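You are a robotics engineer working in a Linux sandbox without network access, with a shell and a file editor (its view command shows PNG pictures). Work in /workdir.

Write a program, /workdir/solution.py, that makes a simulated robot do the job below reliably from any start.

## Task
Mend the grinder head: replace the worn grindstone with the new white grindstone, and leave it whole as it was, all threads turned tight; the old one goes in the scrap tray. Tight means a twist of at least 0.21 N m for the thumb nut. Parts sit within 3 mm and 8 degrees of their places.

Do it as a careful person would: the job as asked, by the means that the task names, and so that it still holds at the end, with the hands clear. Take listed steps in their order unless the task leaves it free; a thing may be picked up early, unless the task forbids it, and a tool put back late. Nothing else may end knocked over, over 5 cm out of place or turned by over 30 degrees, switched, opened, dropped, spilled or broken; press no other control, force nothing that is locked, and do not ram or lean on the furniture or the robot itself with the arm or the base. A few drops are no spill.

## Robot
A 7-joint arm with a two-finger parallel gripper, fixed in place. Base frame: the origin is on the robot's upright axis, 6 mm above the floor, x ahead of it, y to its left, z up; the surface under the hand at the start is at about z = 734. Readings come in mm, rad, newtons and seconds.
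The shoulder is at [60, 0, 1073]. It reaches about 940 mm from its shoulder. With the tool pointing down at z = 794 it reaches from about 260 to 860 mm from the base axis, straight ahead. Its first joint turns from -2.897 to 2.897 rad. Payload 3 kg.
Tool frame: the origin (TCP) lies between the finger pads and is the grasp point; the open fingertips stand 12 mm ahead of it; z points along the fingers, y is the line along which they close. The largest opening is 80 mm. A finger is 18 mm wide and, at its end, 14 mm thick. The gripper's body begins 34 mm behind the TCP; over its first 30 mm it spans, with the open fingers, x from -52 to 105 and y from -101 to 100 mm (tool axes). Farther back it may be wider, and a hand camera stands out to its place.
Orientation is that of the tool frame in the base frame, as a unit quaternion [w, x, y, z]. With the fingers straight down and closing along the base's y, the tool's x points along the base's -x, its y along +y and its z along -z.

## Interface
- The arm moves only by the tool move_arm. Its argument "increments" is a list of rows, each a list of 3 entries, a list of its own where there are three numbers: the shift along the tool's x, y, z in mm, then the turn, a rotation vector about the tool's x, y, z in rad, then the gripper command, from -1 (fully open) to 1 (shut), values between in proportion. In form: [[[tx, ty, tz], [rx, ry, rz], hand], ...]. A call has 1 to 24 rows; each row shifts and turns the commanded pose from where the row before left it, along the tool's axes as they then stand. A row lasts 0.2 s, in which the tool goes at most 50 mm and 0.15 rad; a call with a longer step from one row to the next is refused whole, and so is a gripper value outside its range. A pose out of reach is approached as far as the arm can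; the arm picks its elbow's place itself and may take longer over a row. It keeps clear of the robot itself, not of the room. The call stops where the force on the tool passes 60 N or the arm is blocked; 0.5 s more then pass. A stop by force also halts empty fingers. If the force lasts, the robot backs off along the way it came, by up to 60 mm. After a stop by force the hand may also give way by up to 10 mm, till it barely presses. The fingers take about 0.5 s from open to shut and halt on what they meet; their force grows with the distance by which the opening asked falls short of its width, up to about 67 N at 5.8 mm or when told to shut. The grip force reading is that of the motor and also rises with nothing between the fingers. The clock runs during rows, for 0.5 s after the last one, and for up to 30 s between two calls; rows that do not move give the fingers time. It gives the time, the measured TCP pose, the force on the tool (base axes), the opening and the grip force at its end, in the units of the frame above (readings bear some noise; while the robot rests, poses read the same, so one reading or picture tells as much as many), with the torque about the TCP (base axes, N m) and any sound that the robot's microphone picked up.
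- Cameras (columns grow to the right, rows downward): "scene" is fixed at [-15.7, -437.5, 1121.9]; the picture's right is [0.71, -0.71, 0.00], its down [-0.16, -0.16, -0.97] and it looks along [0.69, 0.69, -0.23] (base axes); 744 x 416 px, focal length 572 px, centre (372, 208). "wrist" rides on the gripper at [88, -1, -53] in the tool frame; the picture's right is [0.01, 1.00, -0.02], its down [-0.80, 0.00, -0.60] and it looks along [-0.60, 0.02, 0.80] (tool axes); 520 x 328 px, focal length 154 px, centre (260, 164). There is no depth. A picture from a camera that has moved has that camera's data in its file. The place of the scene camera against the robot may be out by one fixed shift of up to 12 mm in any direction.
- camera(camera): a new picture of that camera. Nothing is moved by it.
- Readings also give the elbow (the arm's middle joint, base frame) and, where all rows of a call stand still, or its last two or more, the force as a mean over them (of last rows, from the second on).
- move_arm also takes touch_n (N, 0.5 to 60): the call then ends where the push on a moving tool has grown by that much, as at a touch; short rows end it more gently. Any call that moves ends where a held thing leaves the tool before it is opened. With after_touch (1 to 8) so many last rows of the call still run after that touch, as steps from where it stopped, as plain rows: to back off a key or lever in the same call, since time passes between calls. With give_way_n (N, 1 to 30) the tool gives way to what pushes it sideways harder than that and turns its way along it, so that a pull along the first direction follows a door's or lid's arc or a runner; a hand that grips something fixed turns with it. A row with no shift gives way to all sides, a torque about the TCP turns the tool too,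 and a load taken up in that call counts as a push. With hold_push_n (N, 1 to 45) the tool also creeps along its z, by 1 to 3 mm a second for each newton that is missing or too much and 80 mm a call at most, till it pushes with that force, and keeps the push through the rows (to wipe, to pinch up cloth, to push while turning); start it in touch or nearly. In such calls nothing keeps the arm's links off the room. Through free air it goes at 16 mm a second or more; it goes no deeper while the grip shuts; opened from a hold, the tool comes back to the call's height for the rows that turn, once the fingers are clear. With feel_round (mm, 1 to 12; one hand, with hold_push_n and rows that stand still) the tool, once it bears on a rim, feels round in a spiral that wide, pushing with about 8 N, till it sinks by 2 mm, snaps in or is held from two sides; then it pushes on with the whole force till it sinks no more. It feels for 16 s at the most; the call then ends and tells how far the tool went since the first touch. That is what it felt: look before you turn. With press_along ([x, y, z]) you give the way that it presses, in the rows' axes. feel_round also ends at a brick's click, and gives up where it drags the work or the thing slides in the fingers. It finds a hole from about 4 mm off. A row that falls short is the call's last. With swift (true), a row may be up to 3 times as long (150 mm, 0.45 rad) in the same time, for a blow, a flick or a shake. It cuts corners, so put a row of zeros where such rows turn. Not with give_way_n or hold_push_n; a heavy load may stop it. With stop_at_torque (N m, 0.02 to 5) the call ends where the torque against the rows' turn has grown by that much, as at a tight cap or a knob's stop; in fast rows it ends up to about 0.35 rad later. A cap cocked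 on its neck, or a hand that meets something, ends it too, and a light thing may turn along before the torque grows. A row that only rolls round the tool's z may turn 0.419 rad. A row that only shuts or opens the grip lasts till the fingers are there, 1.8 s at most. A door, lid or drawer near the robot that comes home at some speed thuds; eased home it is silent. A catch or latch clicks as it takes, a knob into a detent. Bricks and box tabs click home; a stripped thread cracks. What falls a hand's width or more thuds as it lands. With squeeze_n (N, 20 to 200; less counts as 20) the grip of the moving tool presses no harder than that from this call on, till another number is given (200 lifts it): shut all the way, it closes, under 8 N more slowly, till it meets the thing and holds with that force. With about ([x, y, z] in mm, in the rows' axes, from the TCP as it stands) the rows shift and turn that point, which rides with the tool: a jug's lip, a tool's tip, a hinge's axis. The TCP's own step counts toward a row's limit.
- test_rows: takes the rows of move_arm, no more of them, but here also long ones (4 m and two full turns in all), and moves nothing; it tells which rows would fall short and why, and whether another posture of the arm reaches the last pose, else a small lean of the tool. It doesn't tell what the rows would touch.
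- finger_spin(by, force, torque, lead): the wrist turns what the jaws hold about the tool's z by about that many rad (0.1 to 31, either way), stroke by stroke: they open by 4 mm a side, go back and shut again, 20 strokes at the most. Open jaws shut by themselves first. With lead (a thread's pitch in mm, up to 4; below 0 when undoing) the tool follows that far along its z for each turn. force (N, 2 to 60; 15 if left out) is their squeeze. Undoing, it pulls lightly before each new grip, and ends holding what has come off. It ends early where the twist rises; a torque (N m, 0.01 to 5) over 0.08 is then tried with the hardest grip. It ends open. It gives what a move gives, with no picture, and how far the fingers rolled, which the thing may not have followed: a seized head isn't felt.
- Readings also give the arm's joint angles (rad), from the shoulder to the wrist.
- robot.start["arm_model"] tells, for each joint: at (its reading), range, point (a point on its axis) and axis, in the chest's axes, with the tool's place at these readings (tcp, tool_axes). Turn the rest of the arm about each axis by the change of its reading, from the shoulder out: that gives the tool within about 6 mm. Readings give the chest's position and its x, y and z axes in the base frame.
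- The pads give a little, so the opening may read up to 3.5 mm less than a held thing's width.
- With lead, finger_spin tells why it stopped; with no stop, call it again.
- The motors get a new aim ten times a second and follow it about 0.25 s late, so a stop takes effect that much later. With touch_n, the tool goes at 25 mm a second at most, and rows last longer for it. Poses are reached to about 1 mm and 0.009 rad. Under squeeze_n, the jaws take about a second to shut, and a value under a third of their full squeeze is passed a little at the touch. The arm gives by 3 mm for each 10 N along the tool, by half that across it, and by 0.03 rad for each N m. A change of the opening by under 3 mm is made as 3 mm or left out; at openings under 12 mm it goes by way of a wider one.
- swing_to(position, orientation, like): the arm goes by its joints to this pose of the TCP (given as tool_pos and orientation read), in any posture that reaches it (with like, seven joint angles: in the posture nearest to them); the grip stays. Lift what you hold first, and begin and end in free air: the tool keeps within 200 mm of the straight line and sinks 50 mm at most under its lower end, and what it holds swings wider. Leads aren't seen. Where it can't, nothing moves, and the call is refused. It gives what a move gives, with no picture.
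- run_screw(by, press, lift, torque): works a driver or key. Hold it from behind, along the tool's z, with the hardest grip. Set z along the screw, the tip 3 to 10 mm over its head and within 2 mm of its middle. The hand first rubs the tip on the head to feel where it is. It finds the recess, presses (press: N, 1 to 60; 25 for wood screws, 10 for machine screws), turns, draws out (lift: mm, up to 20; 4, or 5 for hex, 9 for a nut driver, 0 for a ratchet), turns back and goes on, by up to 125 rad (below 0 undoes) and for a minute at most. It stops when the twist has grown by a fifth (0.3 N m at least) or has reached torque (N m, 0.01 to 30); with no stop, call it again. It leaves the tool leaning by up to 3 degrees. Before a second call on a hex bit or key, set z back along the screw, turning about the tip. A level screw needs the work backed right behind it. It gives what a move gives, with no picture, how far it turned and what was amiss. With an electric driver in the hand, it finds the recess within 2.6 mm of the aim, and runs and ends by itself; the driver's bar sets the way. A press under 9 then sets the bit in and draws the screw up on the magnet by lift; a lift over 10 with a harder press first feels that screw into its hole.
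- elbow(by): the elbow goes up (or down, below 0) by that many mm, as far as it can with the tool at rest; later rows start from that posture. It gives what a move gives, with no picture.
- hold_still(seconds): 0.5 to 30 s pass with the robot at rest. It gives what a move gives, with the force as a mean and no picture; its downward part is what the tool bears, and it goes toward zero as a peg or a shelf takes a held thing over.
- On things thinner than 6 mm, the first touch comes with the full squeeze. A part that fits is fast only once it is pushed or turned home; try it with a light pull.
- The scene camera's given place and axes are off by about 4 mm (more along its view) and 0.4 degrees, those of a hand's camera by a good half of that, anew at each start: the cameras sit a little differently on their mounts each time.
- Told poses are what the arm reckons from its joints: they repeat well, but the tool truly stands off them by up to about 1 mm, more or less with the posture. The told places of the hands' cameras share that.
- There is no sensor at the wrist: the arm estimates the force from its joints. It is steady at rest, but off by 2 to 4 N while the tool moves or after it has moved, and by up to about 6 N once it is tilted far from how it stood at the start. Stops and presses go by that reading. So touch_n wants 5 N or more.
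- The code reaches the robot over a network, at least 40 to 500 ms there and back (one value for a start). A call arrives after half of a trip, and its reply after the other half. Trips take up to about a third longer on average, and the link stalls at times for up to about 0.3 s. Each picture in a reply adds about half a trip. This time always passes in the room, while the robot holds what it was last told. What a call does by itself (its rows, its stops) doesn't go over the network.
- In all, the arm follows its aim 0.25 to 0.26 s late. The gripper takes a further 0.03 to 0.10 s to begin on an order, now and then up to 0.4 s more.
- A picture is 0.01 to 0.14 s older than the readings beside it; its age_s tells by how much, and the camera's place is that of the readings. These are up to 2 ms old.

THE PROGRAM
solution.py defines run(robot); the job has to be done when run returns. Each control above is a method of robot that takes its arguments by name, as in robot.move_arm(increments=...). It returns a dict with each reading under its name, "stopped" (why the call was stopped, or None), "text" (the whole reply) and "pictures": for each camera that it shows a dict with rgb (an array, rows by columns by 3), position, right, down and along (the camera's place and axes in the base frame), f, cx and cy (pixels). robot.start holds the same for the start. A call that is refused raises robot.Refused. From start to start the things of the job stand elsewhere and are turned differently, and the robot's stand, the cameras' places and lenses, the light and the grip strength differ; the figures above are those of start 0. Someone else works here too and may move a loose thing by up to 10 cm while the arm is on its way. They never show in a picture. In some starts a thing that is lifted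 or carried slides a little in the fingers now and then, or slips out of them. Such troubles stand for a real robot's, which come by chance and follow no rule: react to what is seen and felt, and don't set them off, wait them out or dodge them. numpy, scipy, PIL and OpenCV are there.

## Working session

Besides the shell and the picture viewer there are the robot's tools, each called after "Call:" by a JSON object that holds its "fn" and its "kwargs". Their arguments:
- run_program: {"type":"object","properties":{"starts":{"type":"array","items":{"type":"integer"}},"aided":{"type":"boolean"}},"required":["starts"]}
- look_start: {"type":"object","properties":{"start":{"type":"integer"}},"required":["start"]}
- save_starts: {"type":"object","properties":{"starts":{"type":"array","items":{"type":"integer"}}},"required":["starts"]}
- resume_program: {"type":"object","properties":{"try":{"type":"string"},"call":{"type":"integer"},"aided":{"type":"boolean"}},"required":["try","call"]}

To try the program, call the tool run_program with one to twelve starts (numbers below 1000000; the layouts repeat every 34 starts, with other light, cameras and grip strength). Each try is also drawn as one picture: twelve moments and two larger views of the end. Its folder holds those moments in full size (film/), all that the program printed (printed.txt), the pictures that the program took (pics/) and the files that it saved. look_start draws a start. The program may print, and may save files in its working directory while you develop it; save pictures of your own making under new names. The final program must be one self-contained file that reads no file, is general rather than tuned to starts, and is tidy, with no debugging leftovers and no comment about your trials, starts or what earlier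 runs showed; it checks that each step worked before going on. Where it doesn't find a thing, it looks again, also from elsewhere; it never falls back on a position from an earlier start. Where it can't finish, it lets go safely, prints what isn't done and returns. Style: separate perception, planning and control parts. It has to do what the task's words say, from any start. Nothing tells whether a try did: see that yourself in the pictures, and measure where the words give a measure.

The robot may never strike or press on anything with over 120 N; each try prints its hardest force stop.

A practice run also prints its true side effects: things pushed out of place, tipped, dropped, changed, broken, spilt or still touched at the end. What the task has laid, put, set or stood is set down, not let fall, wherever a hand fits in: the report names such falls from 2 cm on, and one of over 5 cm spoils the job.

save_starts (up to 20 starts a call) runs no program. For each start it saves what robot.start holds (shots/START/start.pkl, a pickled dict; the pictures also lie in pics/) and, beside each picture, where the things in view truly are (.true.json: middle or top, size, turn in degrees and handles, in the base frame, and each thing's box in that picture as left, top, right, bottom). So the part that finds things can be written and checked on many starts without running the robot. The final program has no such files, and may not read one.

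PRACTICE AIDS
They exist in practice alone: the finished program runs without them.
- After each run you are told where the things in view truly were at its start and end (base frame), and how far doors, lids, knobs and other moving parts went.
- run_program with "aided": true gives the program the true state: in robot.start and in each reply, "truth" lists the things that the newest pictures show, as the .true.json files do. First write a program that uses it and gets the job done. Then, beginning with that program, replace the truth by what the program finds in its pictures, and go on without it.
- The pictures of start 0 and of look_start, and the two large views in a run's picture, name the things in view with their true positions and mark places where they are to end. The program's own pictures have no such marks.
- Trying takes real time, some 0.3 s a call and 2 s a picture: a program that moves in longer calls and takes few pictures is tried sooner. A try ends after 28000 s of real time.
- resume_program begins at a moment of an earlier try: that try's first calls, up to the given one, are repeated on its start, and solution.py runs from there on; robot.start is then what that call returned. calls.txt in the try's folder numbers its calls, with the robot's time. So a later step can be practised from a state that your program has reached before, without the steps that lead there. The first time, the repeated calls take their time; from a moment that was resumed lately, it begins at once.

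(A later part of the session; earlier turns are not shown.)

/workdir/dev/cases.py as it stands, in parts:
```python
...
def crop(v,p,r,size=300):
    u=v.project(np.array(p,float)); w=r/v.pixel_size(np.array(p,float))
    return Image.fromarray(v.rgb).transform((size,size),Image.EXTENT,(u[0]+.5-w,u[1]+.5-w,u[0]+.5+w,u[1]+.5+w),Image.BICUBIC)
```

```bash
cd /workdir && python3 - <<'E'
import json,glob,re,numpy as np
from PIL import Image,ImageDraw
heads={90:(560,590),91:(482,588),92:(419,660),93:(580,495),94:(424,651),95:(347,583),96:(565,533),97:(500,547),98:(491,574),99:(411,659),100:(524,498),101:(372,653)}
def sheet(ims,cols,name):
    w,h=ims[0].size; S=Image.new('RGB',(cols*w,-(-len(ims)//cols)*h))
    for k,im in enumerate(ims): S.paste(im,(k%cols*w,k//cols*h))
    S.save(name)
A=[];B=[]
for s in heads:
    d=f'runs/043_start{s}'; seq=''.join(l.split()[3][0] for l in open(d+'/calls.txt') if l.split()[0].isdigit())
    ons=[m.end() for m in re.finditer('cmmcmcmmc',seq) if m.start()>100]
    n=ons[1]; im=Image.open(f'{d}/pics/{n:03d}_wrist.png').convert('RGB').crop((160,70,360,230)); ImageDraw.Draw(im).text((3,3),f'{s} #{n}',fill='yellow'); A.append(im)
    for m in re.finditer('mmmmcmcmcmc',seq):
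        n=m.start()+5; im=Image.open(f'{d}/pics/{n:03d}_wrist.png').convert('RGB').resize((390,246)); ImageDraw.Draw(im).text((3,3),f'{s} #{n}',fill='yellow'); B.append(im)
sheet(A,6,'/tmp/a.png'); sheet(B,3,'/tmp/b.png')
E
```

```text
Traceback (most recent call last):
  File "<stdin>", line 12, in <module>
FileNotFoundError: [Errno 2] No such file or directory: 'runs/043_start90/pics/165_wrist.png'
```

View /tmp/a.png

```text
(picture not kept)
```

View /tmp/b.png

```text
The path /tmp/b.png does not exist. Please provide a valid path.
```

```bash
cd /workdir && python3 - <<'E'
import json,glob,re,numpy as np
from PIL import Image,ImageDraw
def sheet(ims,cols,name):
    w,h=ims[0].size; S=Image.new('RGB',(cols*w,-(-len(ims)//cols)*h))
    for k,im in enumerate(ims): S.paste(im,(k%cols*w,k//cols*h))
    S.save(name)
A=[];B=[]
for s in range(90,102):
    d=f'runs/043_start{s}'; seq=''.join(l.split()[3][0] for l in open(d+'/calls.txt') if l.split()[0].isdigit())
    P=sorted(glob.glob(d+'/pics/*.png'))[2:]; assert len(P)==seq.count('c'),(len(P),seq.count('c'))
    pic=lambda n:Image.open(P[seq[:n].count('c')-1]).convert('RGB')
    ons=[m.start()+9 for m in re.finditer('(?=cmmcmcmmcmmm)',seq) if m.start()>100]
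    n=ons[1]; im=pic(n).crop((160,70,360,230)); ImageDraw.Draw(im).text((3,3),f'{s} #{n}',fill='yellow'); A.append(im)
    for m in re.finditer('mmmmcmcmcmc',seq):
        n=m.start()+7; im=pic(n).resize((390,246)); ImageDraw.Draw(im).text((3,3),f'{s} #{n}',fill='yellow'); B.append(im)
sheet(A,6,'/tmp/a2.png'); sheet(B,3,'/tmp/b2.png')
E
```

```text
(no output)
```

View /tmp/a2.png

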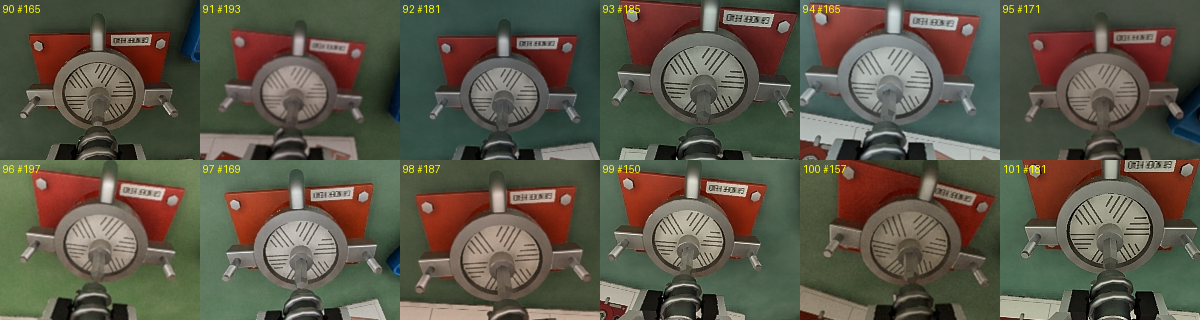

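View /tmp/b2.png

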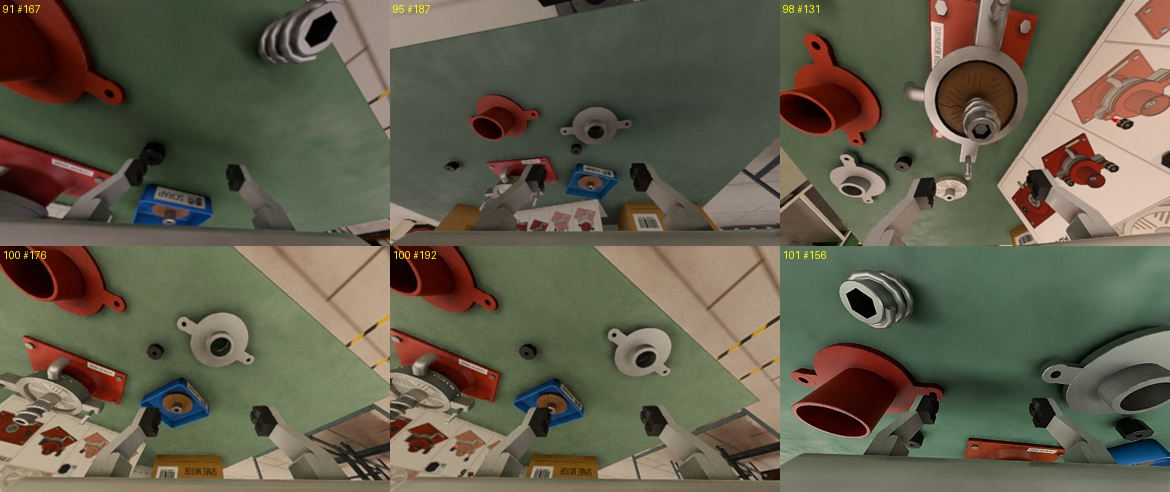

